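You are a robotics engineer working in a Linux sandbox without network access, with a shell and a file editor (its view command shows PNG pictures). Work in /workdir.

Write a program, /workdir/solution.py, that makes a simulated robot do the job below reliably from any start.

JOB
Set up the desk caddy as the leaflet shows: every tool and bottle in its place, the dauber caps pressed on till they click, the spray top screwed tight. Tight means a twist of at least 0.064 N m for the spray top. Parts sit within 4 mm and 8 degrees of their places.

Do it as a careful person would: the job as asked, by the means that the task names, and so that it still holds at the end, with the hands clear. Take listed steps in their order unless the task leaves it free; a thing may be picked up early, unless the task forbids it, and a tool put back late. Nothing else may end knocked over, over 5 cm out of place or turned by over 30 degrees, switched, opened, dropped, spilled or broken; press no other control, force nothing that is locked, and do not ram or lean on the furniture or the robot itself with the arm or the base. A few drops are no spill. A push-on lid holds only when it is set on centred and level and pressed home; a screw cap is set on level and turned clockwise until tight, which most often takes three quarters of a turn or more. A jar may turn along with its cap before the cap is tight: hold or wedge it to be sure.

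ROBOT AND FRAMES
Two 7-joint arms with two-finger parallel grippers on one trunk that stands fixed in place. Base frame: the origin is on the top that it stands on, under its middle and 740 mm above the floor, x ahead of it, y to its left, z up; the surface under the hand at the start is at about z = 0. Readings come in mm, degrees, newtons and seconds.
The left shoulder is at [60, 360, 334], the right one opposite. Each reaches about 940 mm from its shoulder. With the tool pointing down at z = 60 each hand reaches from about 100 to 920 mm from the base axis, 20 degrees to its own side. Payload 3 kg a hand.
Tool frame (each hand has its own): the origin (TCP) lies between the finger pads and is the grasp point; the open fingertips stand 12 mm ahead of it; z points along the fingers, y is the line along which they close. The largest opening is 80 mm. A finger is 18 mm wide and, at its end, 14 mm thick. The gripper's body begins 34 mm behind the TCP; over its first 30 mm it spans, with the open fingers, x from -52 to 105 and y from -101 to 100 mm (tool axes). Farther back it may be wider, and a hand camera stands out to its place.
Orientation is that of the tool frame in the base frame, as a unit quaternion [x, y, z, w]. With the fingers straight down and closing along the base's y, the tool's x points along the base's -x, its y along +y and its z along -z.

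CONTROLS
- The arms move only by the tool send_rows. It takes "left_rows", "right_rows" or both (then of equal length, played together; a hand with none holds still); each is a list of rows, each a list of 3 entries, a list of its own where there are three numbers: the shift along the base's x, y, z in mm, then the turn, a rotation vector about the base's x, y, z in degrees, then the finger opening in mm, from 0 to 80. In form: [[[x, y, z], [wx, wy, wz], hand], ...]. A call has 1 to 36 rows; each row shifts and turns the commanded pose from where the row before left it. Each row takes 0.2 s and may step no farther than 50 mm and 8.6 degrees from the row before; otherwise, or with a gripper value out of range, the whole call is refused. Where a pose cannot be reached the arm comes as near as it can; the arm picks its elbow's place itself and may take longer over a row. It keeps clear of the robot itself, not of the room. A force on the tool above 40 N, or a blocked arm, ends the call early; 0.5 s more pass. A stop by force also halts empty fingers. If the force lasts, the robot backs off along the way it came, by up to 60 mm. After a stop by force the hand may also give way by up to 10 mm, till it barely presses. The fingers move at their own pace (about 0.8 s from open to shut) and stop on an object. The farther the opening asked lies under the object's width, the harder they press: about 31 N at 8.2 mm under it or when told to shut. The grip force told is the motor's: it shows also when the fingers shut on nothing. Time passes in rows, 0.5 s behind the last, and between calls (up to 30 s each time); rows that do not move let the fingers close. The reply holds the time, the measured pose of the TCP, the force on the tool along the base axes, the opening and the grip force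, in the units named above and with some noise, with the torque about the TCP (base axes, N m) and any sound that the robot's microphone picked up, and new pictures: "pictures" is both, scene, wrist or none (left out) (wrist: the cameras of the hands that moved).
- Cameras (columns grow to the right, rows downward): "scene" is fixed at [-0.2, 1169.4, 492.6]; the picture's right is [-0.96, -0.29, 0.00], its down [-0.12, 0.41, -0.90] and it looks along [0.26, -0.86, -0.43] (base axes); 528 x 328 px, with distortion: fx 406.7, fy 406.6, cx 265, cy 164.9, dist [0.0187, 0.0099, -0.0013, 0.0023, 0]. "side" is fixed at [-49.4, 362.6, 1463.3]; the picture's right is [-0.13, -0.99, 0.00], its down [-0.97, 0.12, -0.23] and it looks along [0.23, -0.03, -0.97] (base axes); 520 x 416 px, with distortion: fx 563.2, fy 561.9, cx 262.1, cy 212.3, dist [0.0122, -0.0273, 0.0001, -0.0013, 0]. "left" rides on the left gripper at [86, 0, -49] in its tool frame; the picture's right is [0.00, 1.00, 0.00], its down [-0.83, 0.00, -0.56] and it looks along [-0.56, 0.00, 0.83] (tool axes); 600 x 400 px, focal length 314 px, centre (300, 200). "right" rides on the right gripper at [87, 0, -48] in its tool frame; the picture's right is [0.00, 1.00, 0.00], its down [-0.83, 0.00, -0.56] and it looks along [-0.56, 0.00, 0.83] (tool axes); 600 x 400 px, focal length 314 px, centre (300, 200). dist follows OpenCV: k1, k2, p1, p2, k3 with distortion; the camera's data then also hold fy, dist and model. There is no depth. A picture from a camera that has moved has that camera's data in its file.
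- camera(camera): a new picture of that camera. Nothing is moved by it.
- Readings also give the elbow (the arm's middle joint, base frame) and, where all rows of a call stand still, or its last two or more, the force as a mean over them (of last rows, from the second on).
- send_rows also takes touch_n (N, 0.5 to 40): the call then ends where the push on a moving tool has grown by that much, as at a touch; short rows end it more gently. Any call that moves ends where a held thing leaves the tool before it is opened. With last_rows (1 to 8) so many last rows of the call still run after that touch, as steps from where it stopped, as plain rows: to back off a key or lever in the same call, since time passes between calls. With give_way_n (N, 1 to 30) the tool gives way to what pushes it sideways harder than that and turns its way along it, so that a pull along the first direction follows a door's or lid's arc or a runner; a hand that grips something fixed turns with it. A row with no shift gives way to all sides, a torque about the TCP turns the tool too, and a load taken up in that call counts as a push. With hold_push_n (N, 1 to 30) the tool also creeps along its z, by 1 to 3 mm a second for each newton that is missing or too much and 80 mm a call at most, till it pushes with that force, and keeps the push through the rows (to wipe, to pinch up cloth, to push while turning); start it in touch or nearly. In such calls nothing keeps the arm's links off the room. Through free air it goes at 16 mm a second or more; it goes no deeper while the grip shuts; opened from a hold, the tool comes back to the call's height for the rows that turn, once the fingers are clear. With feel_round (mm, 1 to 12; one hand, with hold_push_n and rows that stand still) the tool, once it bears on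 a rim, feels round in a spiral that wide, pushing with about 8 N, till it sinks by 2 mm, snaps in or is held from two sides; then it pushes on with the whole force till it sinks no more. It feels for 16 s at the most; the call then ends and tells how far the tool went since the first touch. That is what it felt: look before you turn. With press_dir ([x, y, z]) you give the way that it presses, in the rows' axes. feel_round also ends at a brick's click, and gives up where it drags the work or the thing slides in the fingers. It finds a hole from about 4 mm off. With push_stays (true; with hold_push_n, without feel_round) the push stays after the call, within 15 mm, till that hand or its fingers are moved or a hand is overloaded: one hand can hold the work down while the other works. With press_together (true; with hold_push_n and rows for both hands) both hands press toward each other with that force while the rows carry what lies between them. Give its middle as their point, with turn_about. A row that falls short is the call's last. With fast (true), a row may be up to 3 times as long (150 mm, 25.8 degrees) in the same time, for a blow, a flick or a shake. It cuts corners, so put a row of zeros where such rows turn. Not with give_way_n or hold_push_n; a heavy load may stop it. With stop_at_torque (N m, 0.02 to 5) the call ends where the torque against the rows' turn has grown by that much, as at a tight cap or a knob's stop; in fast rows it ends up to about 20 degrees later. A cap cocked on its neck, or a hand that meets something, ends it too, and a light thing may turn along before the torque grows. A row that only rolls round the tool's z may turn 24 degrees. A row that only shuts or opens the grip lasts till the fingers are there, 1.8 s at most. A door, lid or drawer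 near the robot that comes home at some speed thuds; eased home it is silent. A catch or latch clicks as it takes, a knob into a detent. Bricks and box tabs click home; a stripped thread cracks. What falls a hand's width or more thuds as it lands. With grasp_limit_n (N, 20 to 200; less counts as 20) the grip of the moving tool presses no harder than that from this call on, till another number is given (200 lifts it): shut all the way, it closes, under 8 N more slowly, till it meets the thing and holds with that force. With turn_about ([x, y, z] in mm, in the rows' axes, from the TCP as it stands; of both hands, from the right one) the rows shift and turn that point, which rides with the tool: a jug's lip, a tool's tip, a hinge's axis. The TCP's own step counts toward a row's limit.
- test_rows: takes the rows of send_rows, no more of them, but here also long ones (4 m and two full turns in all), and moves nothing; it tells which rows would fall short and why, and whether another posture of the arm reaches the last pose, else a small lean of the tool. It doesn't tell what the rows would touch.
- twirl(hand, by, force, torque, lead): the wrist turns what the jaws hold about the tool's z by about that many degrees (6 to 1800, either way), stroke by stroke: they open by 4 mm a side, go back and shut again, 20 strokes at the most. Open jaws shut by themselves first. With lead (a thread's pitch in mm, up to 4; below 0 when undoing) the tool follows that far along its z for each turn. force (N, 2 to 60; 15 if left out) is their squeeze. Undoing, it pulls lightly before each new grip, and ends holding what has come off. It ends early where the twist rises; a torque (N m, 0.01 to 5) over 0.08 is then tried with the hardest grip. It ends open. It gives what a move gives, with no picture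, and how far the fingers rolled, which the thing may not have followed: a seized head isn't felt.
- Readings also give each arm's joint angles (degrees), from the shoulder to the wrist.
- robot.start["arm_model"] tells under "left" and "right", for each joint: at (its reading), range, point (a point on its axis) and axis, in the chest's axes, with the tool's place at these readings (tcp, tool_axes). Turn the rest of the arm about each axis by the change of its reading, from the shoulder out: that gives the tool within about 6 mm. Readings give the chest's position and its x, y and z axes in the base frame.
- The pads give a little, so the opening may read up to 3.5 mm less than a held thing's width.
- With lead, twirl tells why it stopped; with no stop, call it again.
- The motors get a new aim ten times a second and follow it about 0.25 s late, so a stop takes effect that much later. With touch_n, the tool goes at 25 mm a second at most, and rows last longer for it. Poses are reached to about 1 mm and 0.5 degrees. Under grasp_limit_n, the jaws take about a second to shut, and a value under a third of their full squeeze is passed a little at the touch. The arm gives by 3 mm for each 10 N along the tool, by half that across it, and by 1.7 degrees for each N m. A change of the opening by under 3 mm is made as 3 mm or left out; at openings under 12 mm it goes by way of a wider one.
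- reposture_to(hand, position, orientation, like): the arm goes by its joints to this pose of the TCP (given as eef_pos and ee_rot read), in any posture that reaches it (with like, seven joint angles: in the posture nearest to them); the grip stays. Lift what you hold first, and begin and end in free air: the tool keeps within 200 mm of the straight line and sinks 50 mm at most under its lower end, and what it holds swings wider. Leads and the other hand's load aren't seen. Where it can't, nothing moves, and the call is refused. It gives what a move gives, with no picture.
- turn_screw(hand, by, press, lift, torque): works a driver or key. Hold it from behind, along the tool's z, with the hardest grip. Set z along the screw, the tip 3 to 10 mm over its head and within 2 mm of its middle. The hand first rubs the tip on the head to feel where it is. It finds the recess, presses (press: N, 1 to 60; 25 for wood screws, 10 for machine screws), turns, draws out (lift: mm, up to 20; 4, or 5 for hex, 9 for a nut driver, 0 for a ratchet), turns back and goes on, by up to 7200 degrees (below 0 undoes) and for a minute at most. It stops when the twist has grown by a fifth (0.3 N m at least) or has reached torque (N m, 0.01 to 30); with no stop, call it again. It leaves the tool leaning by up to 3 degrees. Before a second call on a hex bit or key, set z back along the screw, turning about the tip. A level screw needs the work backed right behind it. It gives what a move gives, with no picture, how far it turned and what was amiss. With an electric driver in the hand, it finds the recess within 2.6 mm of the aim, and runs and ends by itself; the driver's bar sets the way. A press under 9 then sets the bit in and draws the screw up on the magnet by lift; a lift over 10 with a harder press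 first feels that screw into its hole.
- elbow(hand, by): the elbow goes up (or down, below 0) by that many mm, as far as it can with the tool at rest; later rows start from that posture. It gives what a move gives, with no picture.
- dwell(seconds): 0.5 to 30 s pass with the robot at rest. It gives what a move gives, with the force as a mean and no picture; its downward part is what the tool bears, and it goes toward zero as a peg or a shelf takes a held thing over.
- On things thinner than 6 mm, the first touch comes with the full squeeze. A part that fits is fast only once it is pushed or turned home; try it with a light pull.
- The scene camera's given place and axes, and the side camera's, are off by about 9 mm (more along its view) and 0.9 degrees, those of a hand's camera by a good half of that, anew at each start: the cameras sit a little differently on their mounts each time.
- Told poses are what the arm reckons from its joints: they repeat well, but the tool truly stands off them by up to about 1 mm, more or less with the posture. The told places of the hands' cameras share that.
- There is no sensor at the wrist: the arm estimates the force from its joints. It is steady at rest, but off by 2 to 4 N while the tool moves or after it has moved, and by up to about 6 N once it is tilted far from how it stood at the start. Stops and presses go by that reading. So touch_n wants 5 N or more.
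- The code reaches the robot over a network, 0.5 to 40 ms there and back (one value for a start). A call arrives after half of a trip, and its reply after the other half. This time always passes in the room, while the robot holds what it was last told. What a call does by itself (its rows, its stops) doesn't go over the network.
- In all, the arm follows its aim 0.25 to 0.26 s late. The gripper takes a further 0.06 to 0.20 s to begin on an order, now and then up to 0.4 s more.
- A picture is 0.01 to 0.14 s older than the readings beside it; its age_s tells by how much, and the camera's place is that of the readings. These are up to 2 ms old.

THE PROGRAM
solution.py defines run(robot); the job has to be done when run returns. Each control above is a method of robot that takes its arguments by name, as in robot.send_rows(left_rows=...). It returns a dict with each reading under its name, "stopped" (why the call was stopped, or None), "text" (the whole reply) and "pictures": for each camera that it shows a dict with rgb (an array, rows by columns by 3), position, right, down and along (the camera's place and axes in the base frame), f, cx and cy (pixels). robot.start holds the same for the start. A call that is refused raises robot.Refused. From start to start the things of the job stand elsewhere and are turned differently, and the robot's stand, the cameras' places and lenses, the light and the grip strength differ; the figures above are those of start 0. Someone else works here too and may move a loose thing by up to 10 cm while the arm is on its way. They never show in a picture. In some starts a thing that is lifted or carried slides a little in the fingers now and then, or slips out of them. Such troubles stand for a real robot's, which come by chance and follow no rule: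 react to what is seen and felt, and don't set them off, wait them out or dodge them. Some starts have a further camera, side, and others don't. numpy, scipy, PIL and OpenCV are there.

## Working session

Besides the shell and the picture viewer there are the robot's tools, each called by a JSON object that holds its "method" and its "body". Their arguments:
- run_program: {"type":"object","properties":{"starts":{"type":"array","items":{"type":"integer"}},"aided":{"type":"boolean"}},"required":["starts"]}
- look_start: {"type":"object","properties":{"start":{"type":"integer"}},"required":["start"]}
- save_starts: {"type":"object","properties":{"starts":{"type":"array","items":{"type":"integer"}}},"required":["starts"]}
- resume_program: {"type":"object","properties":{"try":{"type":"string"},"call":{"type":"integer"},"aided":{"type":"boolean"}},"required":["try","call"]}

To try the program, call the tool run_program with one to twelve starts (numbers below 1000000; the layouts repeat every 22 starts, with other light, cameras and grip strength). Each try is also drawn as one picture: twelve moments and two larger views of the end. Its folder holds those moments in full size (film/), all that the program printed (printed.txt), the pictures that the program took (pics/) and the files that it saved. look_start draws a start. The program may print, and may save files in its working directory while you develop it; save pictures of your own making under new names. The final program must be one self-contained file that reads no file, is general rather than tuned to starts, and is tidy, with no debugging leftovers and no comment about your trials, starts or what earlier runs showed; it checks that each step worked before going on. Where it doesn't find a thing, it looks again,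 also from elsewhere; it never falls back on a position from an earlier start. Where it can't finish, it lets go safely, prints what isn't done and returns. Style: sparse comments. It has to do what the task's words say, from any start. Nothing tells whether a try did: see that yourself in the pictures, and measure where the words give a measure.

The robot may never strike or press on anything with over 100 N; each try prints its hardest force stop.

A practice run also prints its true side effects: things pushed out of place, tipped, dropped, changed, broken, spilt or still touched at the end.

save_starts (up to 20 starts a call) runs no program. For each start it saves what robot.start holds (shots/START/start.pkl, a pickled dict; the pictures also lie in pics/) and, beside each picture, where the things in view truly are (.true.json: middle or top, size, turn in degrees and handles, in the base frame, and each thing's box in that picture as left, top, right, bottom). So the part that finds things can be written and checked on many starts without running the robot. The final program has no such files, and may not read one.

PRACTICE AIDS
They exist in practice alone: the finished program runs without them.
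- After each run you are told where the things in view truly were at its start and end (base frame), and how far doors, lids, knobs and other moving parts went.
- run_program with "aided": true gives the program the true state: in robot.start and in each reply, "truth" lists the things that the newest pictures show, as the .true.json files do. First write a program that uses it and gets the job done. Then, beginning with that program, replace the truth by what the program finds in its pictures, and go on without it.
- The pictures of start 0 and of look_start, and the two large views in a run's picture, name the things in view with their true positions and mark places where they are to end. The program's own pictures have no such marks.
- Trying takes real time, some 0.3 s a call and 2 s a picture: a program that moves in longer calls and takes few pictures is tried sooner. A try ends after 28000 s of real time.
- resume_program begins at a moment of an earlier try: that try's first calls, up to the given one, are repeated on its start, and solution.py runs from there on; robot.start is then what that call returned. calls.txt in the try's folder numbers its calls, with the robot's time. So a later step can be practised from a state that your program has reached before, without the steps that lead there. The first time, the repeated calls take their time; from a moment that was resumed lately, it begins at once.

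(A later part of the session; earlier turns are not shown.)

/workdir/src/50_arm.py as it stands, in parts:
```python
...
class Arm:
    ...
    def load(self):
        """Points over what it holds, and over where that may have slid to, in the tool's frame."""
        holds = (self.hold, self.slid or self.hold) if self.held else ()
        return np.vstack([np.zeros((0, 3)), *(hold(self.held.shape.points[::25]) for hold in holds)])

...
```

```bash
cd /workdir
ls runs/060_start678 runs/060_start678/film | head -40; wc -l runs/060_start678/calls.txt; grep -n -i "stop\|thud" runs/060_start660/calls.txt | head; sed -n 1,5p runs/060_start678/calls.txt | cut -c1-250
```

```text
runs/060_start678:
calls.txt
film
film.png
pics
printed.txt
solution.py

runs/060_start678/film:
00_0s.png
01_49s.png
02_118s.png
03_199s.png
04_321s.png
05_505s.png
06_792s.png
07_1026s.png
08_1264s.png
09_1481s.png
10_1844s.png
11_2171s.png
1184 runs/060_start678/calls.txt
1 1.4 s send_rows
2 3.3 s send_rows
3 5.4 s reposture_to
4 9.2 s reposture_to
5 11.8 s reposture_to
```

View /workdir/runs/060_start678/film.png

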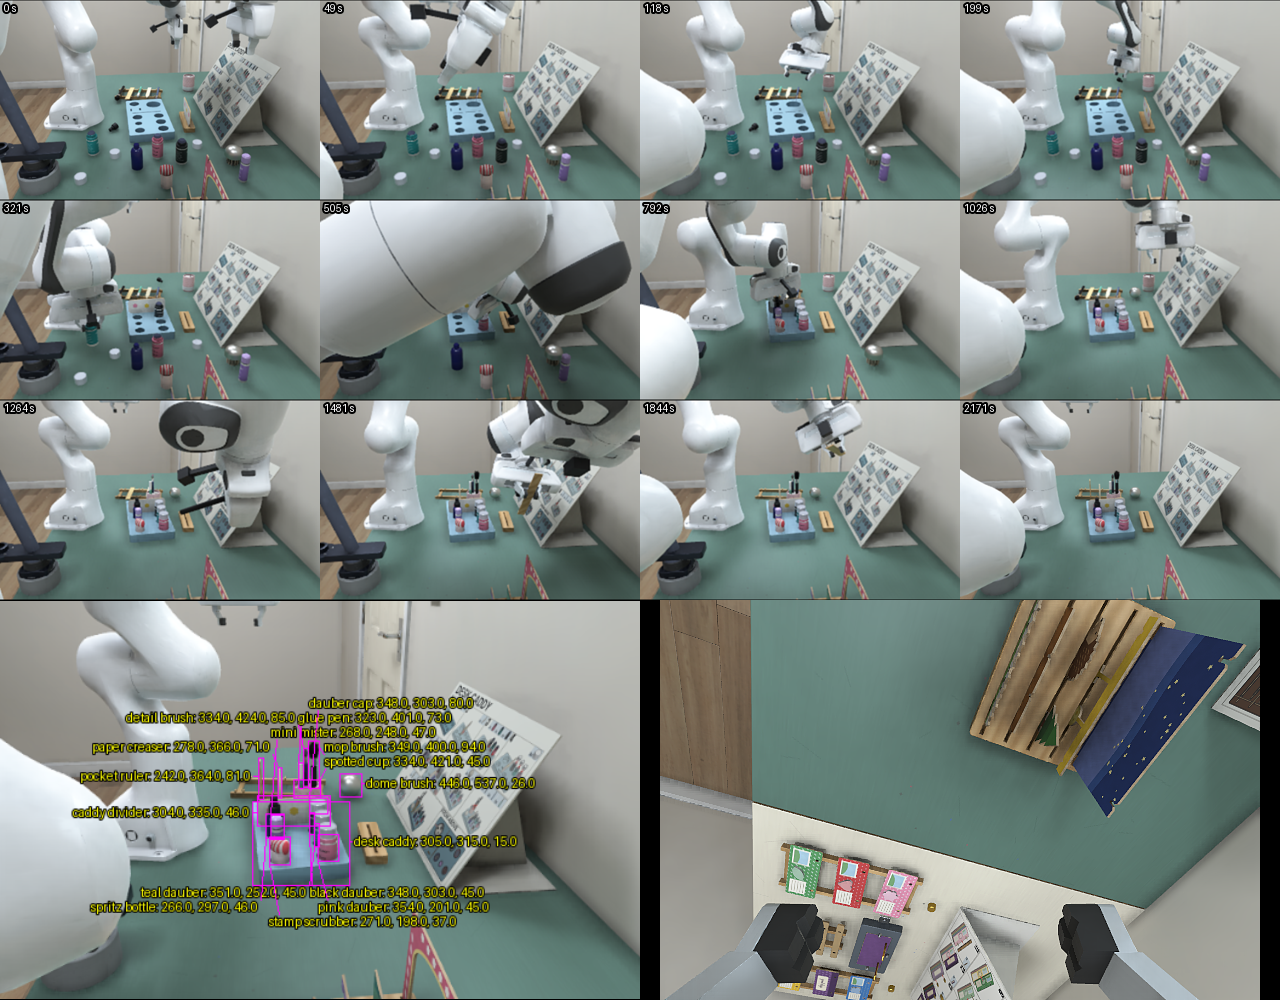

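{"method": "save_starts", "body": {"starts": [678,660]}}

```text
shots/678: start.pkl, pics/000_scene.true.json, pics/000_right.true.json, pics/000_left.true.json, pics/000_side.true.json
shots/660: start.pkl, pics/000_scene.true.json, pics/000_right.true.json, pics/000_left.true.json, pics/000_side.true.json
```

```bash
cd /workdir; awk '$2>880 && $2<1060' runs/060_start678/calls.txt | awk '{printf "%s:%s:%s ", $1,$2,substr($4,1,4)}'; echo; ls runs/060_start678/pics | grep png | sort -n | awk -F_ '{printf "%s ", $0}' | sed 's/\.png//g' | cut -c1-3000
```

```text
517:880.9:send 518:881.9:send 519:882.8:send 520:883.7:send 521:884.6:send 522:885.5:send 523:886.5:send 524:887.4:send 525:889.2:send 526:890.1:send 527:893.5:send 528:894.4:send 529:895.3:send 530:896.2:send 531:897.1:send 532:898.0:send 533:899.0:send 534:899.9:send 535:900.8:send 536:901.7:send 537:902.7:send 538:903.6:send 539:904.5:send 540:905.4:send 541:906.4:send 542:907.3:send 543:908.2:send 544:909.1:send 545:910.0:send 546:911.9:send 547:912.8:send 548:916.1:send 549:917.0:send 550:918.0:send 551:918.9:send 552:919.8:send 553:920.7:send 554:921.6:send 555:922.5:send 556:923.5:send 557:924.5:send 558:925.4:send 559:926.3:send 560:927.2:send 561:928.2:send 562:929.2:send 563:930.1:send 564:931.0:send 565:932.0:send 566:932.9:send 567:934.7:send 568:936.2:send 569:939.9:test 570:940.6:send 571:941.8:repo 572:942.9:repo 573:944.4:repo 574:946.4:repo 575:949.4:repo 576:949.4:test 577:950.1:send 578:951.0:test 579:952.0:send 580:954.2:repo 581:956.4:repo 582:958.3:repo 583:960.9:repo 584:960.9:test 585:963.0:send 586:963.9:send 587:964.1:test 588:966.6:send 589:968.0:send 590:969.8:send 591:970.6:test 592:972.7:send 593:973.8:send 594:979.4:dwel 595:980.5:test 596:984.8:send 597:985.7:send 598:986.9:test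 599:990.6:send 600:991.6:send 601:1000.9:test 602:1004.6:send 603:1005.6:send 604:1026.3:test 605:1030.5:send 606:1031.4:send 607:1031.7:test 608:1034.0:send 609:1035.6:send 610:1037.4:send 611:1038.2:test 612:1039.1:send 613:1040.7:repo 614:1041.8:repo 615:1042.9:repo 616:1043.0:test 617:1043.9:send 618:1044.8:send 619:1046.0:send 620:1047.0:send 621:1050.4:send 622:1052.8:send 623:1053.7:send 624:1055.2:send 625:1056.7:test 
000_left 000_right 000_scene 000_side 008_left 010_left 013_left 015_left 018_left 020_left 023_left 025_left 029_right 031_right 034_right 036_right 039_right 041_right 044_right 046_right 053_right 067_right 079_left 084_left 096_left 100_left 111_left 114_left 125_right 129_right 141_left 150_left 162_right 165_right 170_right 178_right 183_right 186_right 190_right 194_right 198_right 202_right 206_right 209_right 214_right 217_right 221_right 224_right 229_right 248_right 252_right 256_right 263_right 278_right 282_right 285_right 292_right 295_right 299_right 307_right 312_right 323_right 327_right 336_right 340_right 351_right 356_right 360_right 364_right 382_left 386_left 390_left 393_left 408_right 412_right 420_right 617_right 635_left 639_left 647_left 650_left 653_left 657_left 661_left 669_left 671_left 675_left 678_left 681_left 692_left 696_left 712_right 715_right 725_left 729_left 733_left 739_right 748_right 760_left 763_left 767_left 778_right 780_right 783_right 799_left 802_left 807_right 817_left 821_left 833_right 835_right 838_right 866_left 869_left 884_right 903_left 907_left 925_right 927_right 930_right 966_left 1002_left 1004_left 1007_left 1030_right 1032_right 1035_right 1066_left 1068_left 1071_left 1093_right 1095_right 1098_right 1127_left 1129_left 1132_left 1147_left 1150_left 1163_right 1167_right 1174_left 1176_left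 1179_left 1202_right 1205_right 1215_left 1218_left 1221_left 1224_left 1227_left 1230_left 1233_left 1236_left 1239_left 1243_left 
```

```bash
cd /workdir; cat src/60_plan.py
```

```text
# ---------------------------------------------------------------- planning

Pick = namedtuple("Pick", "cost arm grip stations")

TOOLS = (*CUP_HOLES, "ruler", "creaser")
# heights at which a thing may be gripped, the best first, and headings of the hand
HOLDS = {
    **{name: ((55, 63, 48), (0,)) for name in DAUBERS},
    "spritz bottle": ((51, 57, 80, 75, 42), (0,)), "mister": ((66, 76, 54), (0,)), "scrubber": ((46, 39), (0,)),
    "dome brush": ((38, 32), (0,)), "cap": ((14, 9.5), (0,)), "spray top": ((13.5, 8), (0,)),
    "cup": ((62, 52), (*range(-60, 61, 20), *range(120, 241, 20))), "divider": ((68, 56), (0,)),
    "glue pen": ((88, 94, 102, 108, 60, 45, 37), (0,)), "detail brush": ((88, 94, 102, 60, 45, 37), (0,)),
    "mop brush": ((88, 94, 104, 116, 70, 50, 37), (0,)), "ruler": ((80, 60, 120, 134, 42, 24), (90, 270, 0, 180)),
    "creaser": ((80, 60, 100, 106, 42, 24), (90, 270, 0, 180)),
}
# how far from upright a thing rights itself when it is let go
RIGHTING = {"spray top": 28, "cap": 28}
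REST_COST, LAY_COST, PASS_COST, PINCH_COST, FAR_COST, CRAMPED_COST = 12.0, 34.0, 9.0, 15.0, 2.0, 30.0
MEETING_GAP, HOVER, APPROACH = 120, 24, 60
BARE = Relief(np.zeros(GRID_SIZE, np.float32))


def make_grip(shape, pose, cost):
    """The grip with the tool at this pose in the thing's frame, or None if the hand doesn't fit round it there."""
    points = pose.inv()(shape.points[::3])
    x, y, z = abs(points[:, 0]), abs(points[:, 1]), points[:, 2]
    pads = (x < 9) & (z > -6) & (z < 12)
    if not pads.any() or within(PALM, points[z < -30], 3).any():
        return None
    width = 2 * y[pads].max()
    touched = shape.points[::3][pads & (2 * y > width - 1.2)]
    if np.ptp(touched[:, 2]) < 4 or (2 * y[(x < 11) & (z < 0)] > width + 2).any():
        return None
    return grip_at(shape, pose, width, cost)


@cache
def grips_of(kind):
    shape, (heights, spins) = SHAPES[kind], HOLDS[kind]
    shifts = [(0, 0, 0), (0, 4, 1), (0, 8, 3)]
    if shape.height < 40:
        shifts += [(aside, back, price + 4) for _, back, price in shifts for aside in (-5, 5)]
    grips = []
    farthest = 165 if ON_HEAD in shape.rests else 90
    for (rank, height), spin, lean in product(enumerate(heights), spins, np.arange(-farthest, farthest + 1, 7.5)):
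        for aside, back, price in shifts + [(0, 11, 8)] * int(abs(lean) == 90):
            pose = Pose(UP * height, tool_axes(spin, lean)).nudged((aside, 0, -back, 0, 0, 0))
            price += rank / 3 + abs(lean) / (60 if kind in TOOLS else 18) + 1.5 * bool(lean % 15) + (spin % 90 > 0)
            if kind == "dome brush":
                # A ball squirts out unless the pads have its middle well between them.
                price += 1.5 * np.maximum(0, abs(pose.inv()(BELLY)) - (5, 0, 7)).sum()
            grips.append(make_grip(shape, pose, price))
    grips = sorted(filter(None, grips), key=lambda grip: grip.cost)
    return grips + [grip._replace(pose=CAP_OVER @ grip.pose) for grip in grips if kind == "cap" and grip.pose.R[2, 2] > -0.9]


def spins_of(thing):
    """The turns about its own axis that leave a thing as it was."""
    return rz(np.arange(0, 360, 15.0 if thing.shape.order == 0 else 180.0 if thing.kind == "divider" else 360.0))


def levelled(thing, pose):
    """The same pose, with a round thing spun so that its x lies level."""
    if thing.shape.order or not 20 < pose.tilt() < 160:
        return pose
    return Pose(pose.p, rz(heading(pose.R[:, 2]) + 90) @ rx(pose.tilt()))


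def hover_over(thing, pose, grip):
    """How far the hand has to rise from a grip for its fingertips to be above the thing."""
    return float(np.clip(pose(thing.shape.corners)[:, 2].max() + 20 - pose(grip.pose.p)[2], 20, 60))


def alike(p, R, tool):
    return (norm(p - tool.p) < 20) & ((R * tool.R).sum((-1, -2)) > 2.86)


def ball_gaps(a, b, mine, theirs):
    gaps = norm(a[:, mine, None] - b[:, None, theirs]) - BALL_RADII[mine, None] - BALL_RADII[theirs]
    return gaps.min((1, 2))


def own_gap(balls, relief):
    """The gap between an arm's links and its own base or what stands on the desk."""
    gap = ball_gaps(balls, balls, BALL_LINKS >= 5, BALL_LINKS <= 2) - 12
    for size, margin in ((BALL_RADII < 50, 54), (BALL_RADII >= 50, 66)):
        k = size & (BALL_LINKS >= 4) & ~IN_HAND
        gap = np.minimum(gap, (balls[:, k, 2] - 0.9 * BALL_RADII[k] - relief.height(balls[:, k], margin)).min(1))
    return gap


def hands_fit(one, other, room=14):
    """Whether two hands can have these grips at once, and come and go."""
    wrists = norm(backed(one.pose, 220).p - backed(other.pose, 220).p)
    if one.pose.R[:, 2] @ other.pose.R[:, 2] < -0.75 or wrists < 300 + 2 * room:
        return False
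    for a, b in ((one, other), (other, one)):
        cloud = (a.pose.inv() @ b.pose)(np.vstack([PALM_CLOUD, finger_cloud(b.opening)])[::2])
        if within(np.vstack([PALM, finger_boxes(a.opening)]), cloud, room).any():
            return False
    return True


class Planner:
    def __init__(self, world, arms):
        self.world, self.arms = world, arms
        self.barred = []

    def other(self, arm):
        return next(other for other in self.arms if other is not arm)

    def free_arms(self):
        return [arm for arm in self.arms if not arm.held]

    def room(self, p, R, opening, relief):
        """The price of the narrowest gap between the hand at each pose and what stands around."""
        cost, k = np.full(len(p), np.inf), np.flatnonzero(R[:, 2, 2] < 0.1)
        axes, origin = R.transpose(0, 2, 1).astype(np.float32), p[:, None].astype(np.float32)
        for margin, price in ((2, 8), (4, 3), (8, 1), (14, 0)):
            for cloud, side, above in ((finger_cloud(opening), margin, 0.3 + margin / 20), (PALM_CLOUD, margin + 4, margin + 2)):
                points = cloud @ axes[k] + origin[k]
                k = k[(points[..., 2] - relief.height(points, side) > above).all(1)]
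            cost[k] = price
        return cost

    def gap_between(self, arm, balls, beside, hands_meet=False):
        """The gap to the other arm in this posture."""
        theirs, every = self.other(arm).chain.balls(beside[None]), BALL_LINKS >= 0
        return np.minimum(ball_gaps(balls, theirs, (BALL_LINKS >= 1) & ~IN_HAND, every),
                          ball_gaps(balls, theirs, IN_HAND, ~IN_HAND if hands_meet else every))

    def crowding(self, arm, balls, beside, hands_meet=False):
        gap = self.gap_between(arm, balls, beside, hands_meet)
        return np.where(gap > 18, np.maximum(0, 65 - gap) / 8 + 8 * (gap < 42), np.inf)

    def strain(self, arm, q, relief, beside=None, hands_meet=False):
        """The price of each posture for being near a joint's end, the room or the other arm, parked if not beside it."""
        other, balls = self.other(arm), arm.chain.balls(q)
        slack, gap = arm.chain.slack(q), own_gap(balls, relief)
        cost = self.crowding(arm, balls, other.berth.posture if beside is None else beside, hands_meet)
        k = np.flatnonzero((cost > FAR_COST) & (beside is None))
        cost[k] = np.minimum(cost[k], FAR_COST + self.crowding(arm, balls[k], other.far_berth.posture))
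        cost += np.maximum(0, 20 - slack) / 6 + np.maximum(0, 40 - gap) / 12 + np.maximum(0, 15 - gap) / 2
        cost += abs(q[:, 2]) / 150 + np.maximum(0, abs(q[:, 4]) - 100) / 20
        return np.where((slack > 2) & (gap > 5), cost, np.inf)

    def stations(self, arm, p, R, opening, relief, rise, cost=0.0, beside=None, approach=0):
        """Those of the tool's poses that the arm can take and rise from, by their index, the best first.

        approach: how much higher yet it should get."""
        cost = cost + self.room(p, R, opening, relief)
        for barred_arm, tool in self.barred:
            cost[(barred_arm is arm) & alike(p, R, tool)] = np.inf
        k = np.flatnonzero(np.isfinite(cost) & (norm(p - 150 * R[:, :, 2] - arm.chain.shoulder) < 830))
        if not len(k):
            return {}
        q, ok = arm.chain.postures(p[k], R[k])
        k, q = np.repeat(k, ok.sum(1)), q[ok]
        if not len(k):
            return {}
        high, ok = arm.chain.solve(q, p[k] + rise * UP, R[k], 5)
        strain = np.maximum(*(self.strain(arm, v, relief, beside) for v in (q, high))) + np.where(ok, 0, np.inf)
        if approach:
            high, ok = arm.chain.solve(high, p[k] + (rise + approach) * UP, R[k], 5)
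            strain = np.maximum(strain, np.minimum(self.strain(arm, high, relief, beside) + 99 * ~ok, CRAMPED_COST))
        best = {}
        for i in np.argsort(cost[k] + strain):
            if np.isfinite(strain[i]):
                best.setdefault(k[i], Station(cost[k[i]] + strain[i], Pose(p[k[i]], R[k[i]]), q[i], strain[i]))
        return best

    def stations_for(self, arm, thing, pose, grip, relief, rise, level=False, approach=0):
        R = pose.R @ spins_of(thing)
        p, R = pose.p + R @ grip.pose.p, R @ grip.pose.R
        cost = np.where(abs(R[:, 2, 1]) > 0.3, np.inf, 6 * abs(R[:, 2, 1])) if level else 0.0
        return list(self.stations(arm, p, R, grip.opening, relief, rise, cost, approach=approach).values())

    def viewpoints(self, arm, target, distances, taken=(), alone=True):
        """Stations from which the hand's camera looks at a point, unlike the views already taken.

        distances: the best and the farthest. If the arm isn't alone, it looks past the other from the side."""
        other, u = self.other(arm), DICE.uniform(-1, 1, (500, 5))
        R = tool_axes(180 * u[:, 0], 28 + 60 * u[:, 1])
        aside = u[:, 2:4] ** 3 * (0.25, 0.4)
        ray = np.einsum("nij,nj->ni", R @ EYE.R, unit(np.c_[aside, np.ones(len(u))]))
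        far = np.interp(u[:, 4] ** 2, (0, 1), distances)
        eye, slant = target - far[:, None] * ray, np.degrees(np.arccos(-ray[:, 2]))
        cost = abs(slant - (0 if alone else 50)) / 25 + (far - distances[0]) / 60 + 4 * norm(aside)
        for view in taken:
            before = unit(target - view.pose.p)
            cost += 6 * np.exp(-(norm(ray - before) / 0.55) ** 2)
            cost += 0 if alone else 4 * np.exp(-(np.cross(ray, before)[:, 2] / 0.25) ** 2)
        relief = self.world.relief(other.held)
        cost += 6 * relief.hides(np.tile(target + 15 * UP, (len(u), 1)), eye)
        if not alone:
            offsets = other.chain.balls(other.posture[None])[0] - target
            along = np.clip(-ray @ offsets.T, 0, far[:, None])
            gap = (norm(offsets + along[..., None] * ray[:, None]) - BALL_RADII).min(1)
            cost += np.where(gap > 0, np.maximum(0, 40 - gap) / 10, np.inf)
        relief, beside = Relief(relief.widened[0] + 25), None if alone else other.posture
        return list(self.stations(arm, eye - R @ EYE.p, R, 80, relief, 10, cost, beside).values())

    def press_points(self, arm, top):
        """Stations with the shut fingertips on a point."""
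        yaw, lean = (v.ravel() for v in np.meshgrid(np.arange(0, 360, 15.0), (0.0, 15.0, -15.0, 30.0, -30.0)))
        R = tool_axes(yaw, lean)
        p = top - np.einsum("nij,nj->ni", R, np.c_[-9 * np.sign(lean), 0 * lean, 12 + 0 * lean])
        return list(self.stations(arm, p + 3 * UP, R, 0, self.world.relief(), 20, abs(lean) / 4).values())

    def push_points(self, arm, thing, shift):
        """Stations with the shut fingertips behind a thing, from which they can push it along by this shift."""
        way, points = unit(shift), thing.pose(thing.shape.points[::5])
        points = points[np.argsort(-points[:, 2])]
        ups = 2.5, min(14, np.ptp(points[:, 2]) / 2)
        spin, lean, up = (v.ravel() for v in np.meshgrid(np.arange(0, 360, 30.0), np.arange(-45, 46, 7.5), ups))
        R = tool_axes(heading(way) + spin, lean)
        fingers, p = finger_cloud(0) @ R.transpose(0, 2, 1), thing.centre - 8 * R[:, :, 2]
        p[:, 2] = points[-1, 2] + up - fingers[..., 2].min(1)
        fingers += p[:, None]
        rear = np.interp(3 - fingers[..., 2], -points[:, 2], np.minimum.accumulate(points @ way), left=np.inf)
        p -= way * ((fingers @ way - rear).max(1, keepdims=True) + 6)
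        others, cost = self.world.relief(thing), abs(lean) / 15 + 2.0 * (spin % 90 > 0) + up / 10
        cost += np.max([self.room(p + share * shift, R, 0, others) for share in (0.25, 0.5, 0.75)], 0)
        ends = self.stations(arm, p + shift, R, 0, others, 40, cost)
        cost = np.array([ends[k].cost if k in ends else np.inf for k in range(len(p))])
        return list(self.stations(arm, p, R, 0, self.world.relief(), 40, cost).values())

    def meeting(self, giver, grip, taken, back):
        """Stations in the air for a hand-over, each that far back along its fingers, or None."""
        taker, relief = self.other(giver), self.world.relief(giver.held)
        a, b = grip.pose.R[:, 2], taken.pose.R[:, 2]
        own = np.c_[unit(np.cross(a + b, a - b)), unit(b - a), unit(a + b)]
        u = DICE.uniform(-1, 1, (240, 6))
        R = rz(90 * (giver.side - 1) + 50 * u[:, 0]) @ ry(60 * u[:, 1]) @ rx(25 * u[:, 2]) @ DOWN @ own.T
        p = (430, 0, 290) + (90, 130, 90) * u[:, 3:] - R @ (grip.pose.p + taken.pose.p) / 2
        load = giver.held.shape.points[::60] @ R.transpose(0, 2, 1) + p[:, None]
        cost = np.where((load[..., 2] > relief.height(load, 24) + 50).all(1), u[:, 5], np.inf)
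        ends = []
        for arm, tool in ((giver, grip.pose), (taker, taken.pose)):
            ends.append(self.stations(arm, p + R @ tool.p, R @ tool.R, 80, relief, 10, cost))
            cost = np.where(np.isin(np.arange(len(p)), list(ends[0])), 0, np.inf)
        for k in sorted(ends[1], key=lambda k: ends[0][k].cost + ends[1][k].cost)[:20]:
            pair = []
            for arm, mine, theirs in ((giver, ends[0][k], ends[1][k]), (taker, ends[1][k], ends[0][k])):
                tool = backed(mine.tool, back)
                q, ok = arm.chain.posture_near(mine.posture, tool)
                strain = self.strain(arm, np.vstack([mine.posture, q]), relief, theirs.posture, True).max()
                if ok and strain < 4 and not any(x is arm and norm(t.p - tool.p) < 8 for x, t in self.barred):
                    pair.append(Station(0.0, tool, q, 0.0))
            if len(pair) == 2:
                return pair
        return None


class Errand:
    """The ways of bringing one thing to its seat: straight, from hand to hand, or with a rest on the desk.

    Without a seat, the thing only goes to a free spot."""

    def __init__(self, planner, thing, seat=None, relief=None):
        self.planner, self.thing, self.seat = planner, thing, seat
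        self.relief = relief or planner.world.relief(thing)
        self.grips = grips_of(thing.kind)
        self.known = {}

    def recall(self, key, work):
            self.known[key] = work()

    def seatings(self, arm, grip):
        kind, upright = self.thing.kind, -grip.pose.R[2, 2]
        askew = (kind == "spray top" and (upright < 0.98 or norm(grip.pose.p[:2]) > 3)) or (kind == "cap" and upright < 0.77)
        if not self.seat or askew:
            return []
        rise = SEATS[self.thing.name].depth + HOVER
        return self.recall((arm.name, grip), lambda: self.planner.stations_for(
            arm, self.thing, self.seat, grip, self.relief, rise, approach=APPROACH * (kind in TOOLS)))

    def seating_cost(self, arm, grip):
        stations = self.seatings(arm, grip)
        if not stations:
            return np.inf
        balked = any(other is arm and norm(tool.p - stations[0].tool.p) < 50 for other, tool in self.planner.barred)
        return stations[0].cost + 15 * (balked and self.thing.kind in TOOLS)

    def takers(self, arm, aim):
        """The grips that this arm can take the thing over with, to "seat", "pass" or "rest" it, with their cost."""
        def priced():
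            grips = [grip for grip in self.grips if grip.cost < 3.6 and abs(grip.pose.R[2, 2]) < 0.1]
            if aim == "rest":
                costs = [self.resting_cost(grip) for grip in grips]
            elif aim == "pass":
                costs = [self.passing_cost(arm, grip, ["seat"]) for grip in grips]
            else:
                grips = [grip for grip in self.grips if grip.cost < 5.5]
                costs = [self.seating_cost(arm, grip) for grip in grips]
            pairs = [(grip.cost + cost, grip) for grip, cost in zip(grips, costs) if np.isfinite(cost)]
            return sorted(pairs, key=lambda pair: pair[0])[:60]

        return self.recall((arm.name, aim), priced)

    def passes(self, arm, grip, aims):
        """Grips for the other hand to take the thing over with, the best first."""
        for aim in aims if self.thing.kind in TOOLS else ():
            for (cost, taker), spin in product(self.takers(self.planner.other(arm), aim), spins_of(self.thing)[::3]):
                turned = taker._replace(pose=Pose(R=spin) @ taker.pose)
                if hands_fit(grip, turned):
                    yield cost + PASS_COST, turned

    def passing_cost(self, arm, grip, aims=("seat", "pass")):
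        return next(self.passes(arm, grip, aims), (np.inf,))[0]

    def rest_poses(self):
        """Poses over the origin in which the thing may be put down, with their cost and the pose that it ends in."""
        shape, slant = self.thing.shape, RIGHTING.get(self.thing.kind, 0)
        poses = [(LAY_COST + 20, shape.resting(105), shape.resting(tilt)) if tilt == ON_HEAD else
                 (LAY_COST if tilt else REST_COST, shape.resting(tilt), shape.resting(tilt)) for tilt in shape.rests]
        poses += [(REST_COST + tilt / 10, shape.resting(tilt), shape.resting(0)) for tilt in (slant / 2, slant) if slant]
        poses += [(LAY_COST + 2, shape.resting(105), shape.resting(90))] * (self.thing.kind == "cap")
        poses += [(cost + 3, pose.raised(15), end) for cost, pose, end in poses if self.thing.kind in TOOLS]
        return [] if self.thing.kind == "divider" else sorted(poses, key=lambda pose: pose[0])

    def rest_choices(self, grip):
        choices = []
        for cost, pose, end in self.rest_poses():
            R = pose.R @ spins_of(self.thing)
            p, R = pose.p + R @ grip.pose.p, R @ grip.pose.R
            room = self.planner.room(p, R, grip.opening, BARE) + np.where(abs(R[:, 2, 1]) > 0.3, np.inf, 0)
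            if np.isfinite(room).any():
                choices.append((cost + room.min(), pose, end))
        return sorted(choices, key=lambda choice: choice[0])

    def resting_cost(self, grip):
        return min((choice[0] for choice in self.rest_choices(grip)), default=np.inf) + 4 * len(self.thing.rests)

    def freedom(self):
        """How far each cell of the desk is from the nearest other thing."""
        return cv2.distanceTransform((self.relief.widened[0] == 0).astype(np.uint8), cv2.DIST_L2, 3) * CELL

    def free_spots(self):
        """Places on the desk with room around them, the best first."""
        spots = np.mgrid[160:560:20, -600:800:20, 0:1].reshape(3, -1).T.astype(float)
        room = self.freedom()[cells(spots)] - self.thing.shape.reach
        way = norm(spots - self.thing.centre * (1, 1, 0)) + norm(spots - self.planner.world["caddy"].pose.p)
        cost = np.where(room > 20, np.maximum(0, 110 - room) / 10 + way / 300 + (spots[:, 1] > 700), np.inf)
        while np.isfinite(cost).any():
            spot = spots[cost.argmin()]
            yield spot
            cost[norm(spots - spot) < 70] = np.inf

    def rest(self, arm, grip):
        """Stations for putting the thing down so that it can go on from there, with its pose then, or None."""
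        options = []
        for (_, pose, end), spot in product(self.rest_choices(grip)[:2], islice(self.free_spots(), 10)):
            for yaw in (0,) if pose.tilt() < 1 and not self.thing.shape.order else range(0, 360, 45):
                at = flat_pose(*spot, yaw)
                stations = self.planner.stations_for(arm, self.thing, at @ pose, grip, self.relief, 40, True)
                if stations:
                    options.append((stations[0].cost + len(options) / 6, stations, at @ end))
            if len(options) > 30:
                break
        best = np.inf, None
        for cost, stations, end in sorted(options, key=lambda option: option[0])[:12]:
            if cost + 2 < best[0]:
                cost += min(self.pick(end, end.tilt() > 20).cost, 200) if self.seat else 0
                best = min(best, (cost, (stations, end)), key=lambda option: option[0])
        return best[1]

    def pick_stations(self, arm, pose, grip):
        if self.thing.kind == "dome brush" and 20 < pose.tilt() < 120 and norm(grip.pose.p - BELLY) > 3:
            return []
        return self.planner.stations_for(arm, self.thing, pose, grip, self.relief, hover_over(self.thing, pose, grip), True)

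    def pick(self, supposed=None, relays=True):
        """The arm, the grip and the stations with which the best whole way begins, from its pose or a supposed one."""
        pose = levelled(self.thing, supposed or self.thing.pose)
        best, options = Pick(np.inf, None, None, []), []
        for grip, arm in product(self.grips, self.planner.arms if supposed else self.planner.free_arms()):
            cost = grip.cost + 0.7 * arm.parked
            stations = self.pick_stations(arm, pose, grip) if cost < best.cost - 1 else None
            if stations:
                options.append(Pick(cost + stations[0].cost, arm, grip, stations))
                onward = self.seating_cost(arm, grip) if self.seat else self.resting_cost(grip) - REST_COST
                best = min(best, options[-1]._replace(cost=options[-1].cost + onward), key=lambda pick: pick.cost)
        for option in sorted(options, key=lambda pick: pick.cost)[:60] if relays and self.seat else ():
            if option.cost + PASS_COST + 3 < best.cost:
                onward = min(self.resting_cost(option.grip), self.passing_cost(option.arm, option.grip))
                best = min(best, option._replace(cost=option.cost + onward), key=lambda pick: pick.cost)
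        return best

    def reaching_cost(self, enough=np.inf):
        """The cost of the best grip on the thing where it is, or of the first that is good enough."""
        pose, best = levelled(self.thing, self.thing.pose), np.inf
        for grip, arm in product(self.grips, self.planner.arms):
            if best >= enough and grip.cost < best:
                best = min([best, *(grip.cost + station.cost for station in self.pick_stations(arm, pose, grip)[:1])])
        return best

    def pinches(self, u):
        """A pose of the tool round the thing for each row of numbers, as low as the hand gets there, and its cost."""
        thing, R = self.thing, tool_axes(180 * u[:, 0], 60 * u[:, 1]) @ rx(12 * u[:, 2] ** 3)
        p = thing.centre + 14 * u[:, 3:4] * unit(R[:, :, 0] * (1, 1, 0))
        hand = np.vstack([PALM_CLOUD, finger_cloud(46)]) @ R.transpose(0, 2, 1).astype("f") + p[:, None].astype("f")
        p[:, 2] += np.maximum(0, (self.relief.height(hand, 6) - hand[..., 2]).max(1) + 4.1) + 4 * u[:, 4] ** 4
        x, y, z = np.moveaxis((thing.pose(thing.shape.points[::6]) - p[:, None]) @ R, -1, 0)
        p += R[:, :, 1] * (y.max(1) + y.min(1))[:, None] / 2
        between, on_pad = np.mean((abs(x) < 9) & (z < 11), axis=1), np.minimum(9 - abs(x), 12 - z)
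        bite = np.min([np.where(out > out.max(1, keepdims=True) - 1.5, on_pad, -9).max(1) for out in (y, -y)], 0)
        endwise = abs(R[:, :, 1] @ thing.pose.R[:, 2])
        cost = np.maximum(0, 0.5 - between) * 30 + np.maximum(0, 4.5 - bite) * (2 + 3 * endwise)
        return p, R, np.where(between > 0.08, PINCH_COST + cost + 6 * abs(np.sin(2 * np.arccos(endwise))), np.inf)

    def pinch(self):
        """A loose grip from any side, enough to lift a small thing out of a corner."""
        best, leads = Pick(np.inf, None, None, []), {}
        for spread in np.geomspace(0.5, 0.02, 36) if self.thing.shape.height < 40 else ():
            u = DICE.uniform(-1, 1, (800, 5))
            for k, (_, middle) in enumerate(sorted(leads.values(), key=lambda lead: lead[0])[:4]):
                u[k::5] = np.clip(middle + spread * u[k::5], -1, 1)
            p, R, cost = self.pinches(u)
            cost[cost > best.cost + 20 * spread] = np.inf
            for arm in self.planner.free_arms():
                for k, station in self.planner.stations(arm, p, R, 46, self.relief, 30, cost).items():
                    sector = arm, round(4 * u[k, 0])
                    if station.cost < leads.get(sector, (np.inf,))[0]:
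                        leads[sector] = station.cost, u[k]
                    if station.cost < best.cost:
                        best = Pick(station.cost, arm, Grip(self.thing.pose.inv() @ station.tool, 25, 46, 0.0, 14), [station])
            if best.cost < PINCH_COST + 3:
                break
        return best

    def shove(self):
        """An arm, its stations and the shift that push the thing to where a hand gets at it, or None."""
        thing, free, options = self.thing, self.freedom(), []
        points = thing.pose(thing.shape.points[::10])
        for way, length in product(rz(np.arange(0, 360, 15.0))[:, :, 0], (40, 80, 120)):
            swept = points + way * np.linspace(8, length + 15, 12)[:, None, None]
            if (swept[..., 2] > self.relief.height(swept) - 1.5).all():
                rolls = norm(np.cross(way, thing.pose.R[:, 2])) * (thing.pose.tilt() > 20 and not thing.shape.order)
                options.append((4 * rolls + length / 40 - min(free[cells(swept[-1])].min(), 60) / 15, length * way))
        for (_, shift), arm in product(sorted(options, key=lambda option: option[0]), self.planner.free_arms()):
            stations = self.planner.push_points(arm, thing, shift)
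            if stations and self.pick(thing.pose.shifted(shift - 7 * unit(shift))).arm:
                return arm, stations, shift
        return None
```

```bash
cd /workdir; python - <<'E'
import cv2,numpy as np,json
N=['635_left','639_left','647_left','650_left','653_left','657_left']
ims=[]
for n in N:
    im=cv2.imread(f'runs/060_start678/pics/{n}.png');c=json.load(open(f'runs/060_start678/pics/{n}.json'))
    cv2.putText(im,n+str(np.round(c['position'])),(5,18),0,0.55,(0,255,255),2);ims.append(im)
cv2.imwrite('view/d678.png',cv2.resize(np.vstack([np.hstack(ims[:3]),np.hstack(ims[3:])]),None,fx=0.8,fy=0.8,interpolation=cv2.INTER_AREA))
E
cat shots/678/pics/000_side.true.json | head -c 600; grep -n "dome" -A6 src/20_shapes.py | head -50
```

```text
{"time_s": 0.0, "things": [{"name": "desk caddy", "centre": [304.0, 313.0, 15.0], "size": [292.0, 156.0, 30.0], "yaw": -87.0, "tilt": 0, "foot_top_z": [0.0, 30.0], "box": [127, 170, 291, 276]}, {"name": "spotted cup", "centre": [539.0, 633.0, 39.0], "size": [83.0, 57.0, 78.0], "yaw": -136.0, "tilt": 0, "foot_top_z": [0.0, 78.0]}, {"name": "dome brush", "centre": [539.0, 26.0, 28.0], "size": [52.0, 52.0, 57.0], "yaw": 30.0, "tilt": 0, "foot_top_z": [0.0, 57.0], "box": [366, 134, 393, 161]}, {"name": "caddy divider", "centre": [451.0, 279.0, 44.0], "size": [144.0, 3.0, 80.0], "yaw": -92.0, "tilt191:         "dome brush": (-108, -43, 20), "cup": (-91, 36, 30)}
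192-SLOTS = {"divider": (-20, 0, 1.7, 55.4), "ruler": (-52, -60, 11.4, 1.8), "creaser": (-52, -24, 9.3, 2.8)}
193-CUP_HOLES = {"glue pen": (7.55, -13.05, 6.4), "detail brush": (-15.05, 0, 5.6), "mop brush": (7.55, 13.05, 7.1)}
194:# the middle of the dome brush's ball, and the tilt at which it mostly settles when it lands on that
195-BELLY, ON_HEAD = UP * 31, 150
196-HANDLE = Shape(*(rod(a, b, 3.6, "rose") for a, b in pairwise(
197-    [(-28, 0, 67), (-43, 0, 67), (-49, 0, 61), (-49, 0, 44), (-43, 0, 38), (-28, 0, 37)])))
198-
199-SHAPES = {
200-    "caddy": Shape(block(145.9, 77.9, 0, 29.7, "blue", corner=8),
--
227:    "dome brush": Shape(Part([(17.8, 0, "straw"), (18, 25, "steel"), (25.8, 25, "steel"), (26.1, 29, "steel"),
228-                              (25.3, 40, "steel"), (22.8, 46, "steel"), (17, 52, "steel"), (9, 56, "steel"),
229-                              (2, 57, "steel")]), rests=(0, 72, ON_HEAD)),
230-    "cup": Shape(Part([(26, 0, "rose"), (28.5, 3, "rose"), (29.3, 7.5, "glaze"), (29.4, 26.7, "rose"),
231-                       (28.7, 70, "rose"), (27.5, 78.3, "rose")]),
232-                 hole(0, 0, [(25.7, 70, "white"), (25.8, 70, "rose"), (25.8, 78.2, "rose")]),
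233-                 *(hole(x, y, [(r, 6, "bore"), (r, 70, "white")]) for x, y, r in CUP_HOLES.values()),
--
275:    **in_caddy("dome brush", "cup"),
276-    **{name: Seat("cup", Pose((x, y, 6)), 72) for name, (x, y, _) in CUP_HOLES.items()},
277-    **in_caddy("creaser", "ruler"),
278-}
279-HOLDER_SEAT = Seat("holder", STANDS["holder"]["divider"], 16)
```

View /workdir/view/d678.png

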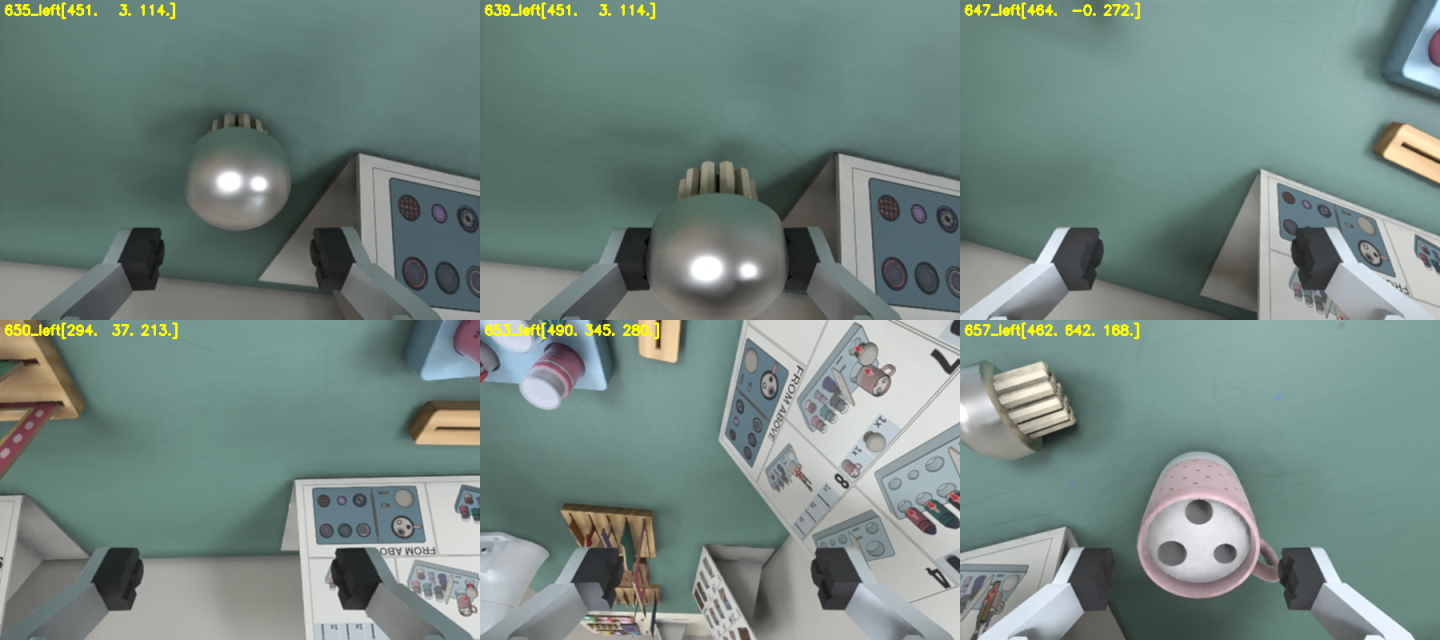

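```bash
cd /workdir; sed -n 208,312p src/75_lookout.py; sed -n 286,325p src/40_world.py; grep -n "^SURE\|CERTAIN,\|LIKELY,\|^DESK" src/*.py | head -5; sed -n 92,145p src/40_world.py
```

```text
    def seek(self, thing):
        """Looks for a thing where it was last or should be, then all over the desk, then closely at what is like it."""
        world = self.world
        for name, load in STANDS.items():
            if thing.name in load and thing.pose is None and thing.last_place is None:
                if world[name].pose is None:
                    self.seek(world[name])
                thing.pose, thing.host = world[name].pose @ load[thing.name], world[name]
        near, thing.sought = thing.last_place if thing.pose is None else thing.centre, True
        if near is not None and self.search_near(thing, near):
            return
        for arm in self.arms:
            self.pilot.park(arm)
        if not self.spot(thing, self.survey(50), DESK) and not any(self.search_near(thing, at) for at in self.hunches):
            world.lose(thing, near)
            raise Impasse(f"the {thing.name} is nowhere to be seen")

    def check_hold(self, arm, views, over_seat=False):
        """Measures how the thing sits in the fingers. The hand's own camera mostly just suspects that it has slid."""
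        thing, (hold, level), own = arm.held, arm.taken, views[0].camera is arm.camera
        frame, relief = arm.pose @ level, self.world.relief(thing, *self.world.riders(thing), clutter=False)
        long = thing.kind in TOOLS
        if own and long and not over_seat:
            return

        def fitted(pose, sigma):
            pose, support = fit(thing.shape, pose, views, sigma, frame, relief.hides, 2.0 if own else 3.0)
            return pose, support * self.world.likeness(thing, pose, views, relief)[0]

        def slide(pose):
            pose, _ = polish(thing.shape, pose, views, (10, 0.5, 10, 0.5, 8, 0.5), frame, rounds=7, count=200)
            return fitted(pose, (3, 0.2 if own else 1.5, 3, 0.3, 3, 0.3))

        sigma = (2, 1.5, 2, 0.7, 1.5, 0.7) if not own else (0.4, 0.2, 0.6, 0.3 + 0.4 * long, 0.4 + long, 0.3)
        pose, sure = fitted(arm.pose @ hold, sigma)
        slid, surer = slide(pose)
        if long and max(sure, surer) < CERTAIN:
            p, R = shake(pose, frame, np.outer(np.arange(-100, 101, 2.5), (0, 0, 0, 0, 1, 0)))
            best = match(thing.shape, p, R, views).argmax()
            swung, surest = slide(Pose(p[best], R[best]))
            slid, surer = (swung, surest) if surest > surer + 0.1 else (slid, surer)
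        far = norm(slid(thing.shape.corners) - pose(thing.shape.corners)).max() > 4
        arm.slid = arm.pose.inv() @ slid if far and surer > sure + (0.12 if own else 0.04) else None
        if arm.slid and (not own or long or arm.balks > 1):
            pose, sure, arm.taken, arm.slid = slid, surer, (arm.slid, level), None
        if sure < 0.1 and arm.width < 2:
            raise Dropped(arm)
        if thing.kind == "ruler" and thing.last_place is not None:
            turn = pose.inv() @ by_ticks(pose, views, relief, in_hand=True)
            pose, arm.taken = pose @ turn, (arm.taken[0] @ turn, level)
        arm.hold, thing.pose = arm.pose.inv() @ pose, pose

    def caddy_in(self, views, held):
        """The caddy's pose as these views have it, with their cameras' errors."""
        caddy = self.world["caddy"]
        hidden = self.world.relief(held, caddy, clutter=False).hides
        views = [view.without(held.pose(held.shape.points[::5])) for view in views]
        return fit(caddy.shape, caddy.pose, views, (2, 2, 1, 0.3, 0.3, 1), hidden=hidden, slack=2.0)[0]

    def witness(self, arm):
        """Views by the other hand of what this one holds over its seat, brought in line with each other."""
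        views, other = [], self.planner.other(arm)
        other.trail.clear()
        for _ in range(3):
            with suppress(NoWay):
                if len(views) < 2:
                    view = self.look_at(arm.held.pose.p, (220, 520), views, [other], alone=False)
                    views.append(view.without(*arm.screens(), edge=3))
        with suppress(NoWay):
            other.retrace()
        for view in views[1:]:
            view.told = self.caddy_in(views[:1], arm.held) @ self.caddy_in([view], arm.held).inv() @ view.told
        return views

    def sight_seat(self, thing, seat, views):
        """Where the held thing would sit in this seat, as the views show it, or None if they don't."""
        world, caddy = self.world, self.world["caddy"]
        host, views = world[seat.host], [view.without(thing.pose(thing.shape.points[::5])) for view in views]
        if host.name in STANDS:
            return host.pose @ seat.place if self.sight(host, views, LIKELY) else None
        if not self.sight(caddy, views, LIKELY):
            return None
        pose = self.caddy_in(views, thing)
        if host is not caddy:
            relief, sigma = world.relief(thing, host, clutter=False), (1, 1, 0.1, 0.05, 0.05, 3 * host.shape.order)
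            pose = fit(host.shape, pose @ caddy.pose.inv() @ host.pose, views, sigma, hidden=relief.hides, slack=2)[0]
            like, seen = world.likeness(host, pose, views, relief)
            if seen > 0.05 and like < LIKELY:
                return None
        pose = pose @ seat.place
        return flat_pose(*pose.p, twist(pose.R))

    def inspect(self):
        """Looks the caddy over, and doubts what doesn't show in its seat."""
        world, views = self.world, []
        for _ in range(3):
            with suppress(NoWay):
                views.append(self.look_at(world["caddy"].pose(UP * 40), (280, 420), views))
        for thing in world.things.values():
            if thing.seated:
                like, seen = world.likeness(thing, thing.pose, views, world.relief(thing, clutter=False))
                thing.doubted = bool(seen > 0.1 and like < 2 * LIKELY)
        poses = [pose.shifted((rough(BELLY) - pose(BELLY)) * (1, 1, 0)) for pose in poses]
        return max((self.settle(thing, pose, views, relief) for pose in poses), key=lambda fitted: fitted[1])

    def find(self, thing, views, area=DESK, rests=None, shape=None):
        """The likeliest place of a thing that nothing else is known to take up, and how sure it is."""
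        shape, lookalikes = shape or thing.shape, self.lookalikes(thing)
        masked = [view.without(*lookalikes, edge=1) for view in views]
        relief = self.relief(thing, *self.riders(thing), clutter=False)
        bearers = self.relief_of(("caddy", *STANDS, *STANDS["rack"]), thing)
        rests = rests or [shape.resting(shape.rests[0])]
        floor = max(rest(shape.corners)[:, 2].min() for rest in rests)
        girth = 0 if floor > 2 else max(0, int(shape.size.min() / 2) - 8)
        best, tried = (None, 0.0), []

        def allowed(points):
            borne = (relief.height(points, girth) < floor + 4) & (bearers.height(points, 20) > floor - 4)
            untried = np.all([norm((points - place)[:, :2]) > 30 for place in tried], 0)
            return borne & untried & ~(self.bulk[cells(points)] & (shape.reach < 150))

        for _ in range(3 if area is DESK and floor < 2 else 1):
            for score, pose in search(shape, masked, *area, rests, allowed) if best[1] < SURE else ():
                skin = pose(shape.skin[0])
                tried.append(pose(shape.centre))
                if np.mean(skin[:, 2] < relief.height(skin) - 3) < 0.3 and score > 0.15:
                    model = copy.copy(thing)
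                    model.shape = shape
                    pose, sure = self.settle(model, pose, masked, relief, max(4.0, shape.reach / 12))
                    if np.sqrt(sure * score) > best[1]:
                        best = pose, np.sqrt(sure * score)
        return best
src/40_world.py:5:DESK = np.array([-40.0, -850.0]), np.array([720.0, 900.0])
src/40_world.py:6:CERTAIN, SURE, LIKELY, FAINT = 0.45, 0.38, 0.15, 0.05
        self.pose = self.host = self.last_place = None
        self.last_axis = UP
        self.fast = self.doubted = self.sought = False
        self.twists, self.rests = [], []

    @property
    def centre(self):
        return self.pose(self.shape.centre)

    @property
    def seated(self):
        return self.host is not None and self.name in SEATS and self.host.name == SEATS[self.name].host


class World:
    def __init__(self, shoulders):
        self.things = {name: Thing(name) for name in ("caddy", "leaflet", *STANDS, *SEATS)}
        self.wall = 630.0
        self.robot, self.keep_out = np.zeros((2, *GRID_SIZE), np.float32)
        stamp(self.robot, SHAPES["mast"].points)
        for shoulder in shoulders:
            stamp(self.robot, SHAPES["pedestal"].points + shoulder * (1, 1, 0))
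            stamp(self.keep_out, SHAPES["keep-out"].points + shoulder * (1, 1, 0))
        self.clutter = np.full(GRID_SIZE, 280, np.float32)
        self.bulk = np.zeros(GRID_SIZE, bool)

    def __getitem__(self, name):
        return self.things[name]

    def riders(self, host):
        direct = [thing for thing in self.things.values() if thing.host is host]
        return direct + [rider for thing in direct for rider in self.riders(thing)]

    def move(self, thing, pose):
        """Gives a thing a new pose; whatever stands in it goes along."""
        for rider in self.riders(thing):
            rider.pose = pose @ thing.pose.inv() @ rider.pose
        thing.pose = pose

    def place(self, thing, pose):
        """Notes a thing that has turned up somewhere new."""
        if thing.name in SEATS or thing.pose is None:
            self.lose(thing, pose.p)
        else:
            self.move(thing, pose)
        if thing.kind == "cap" and pose.R[:, 2] @ thing.last_axis < -0.5:
            pose = pose @ CAP_OVER
        thing.pose, thing.doubted, thing.fast, thing.twists = pose, False, False, []
        self.explain_clutter(thing)

    def lose(self, thing, near):
        for lost in (*self.riders(thing), thing):
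            lost.last_axis = lost.last_axis if lost.pose is None else lost.pose.R[:, 2]
            lost.pose, lost.host, lost.last_place, lost.doubted = None, None, near, False
```

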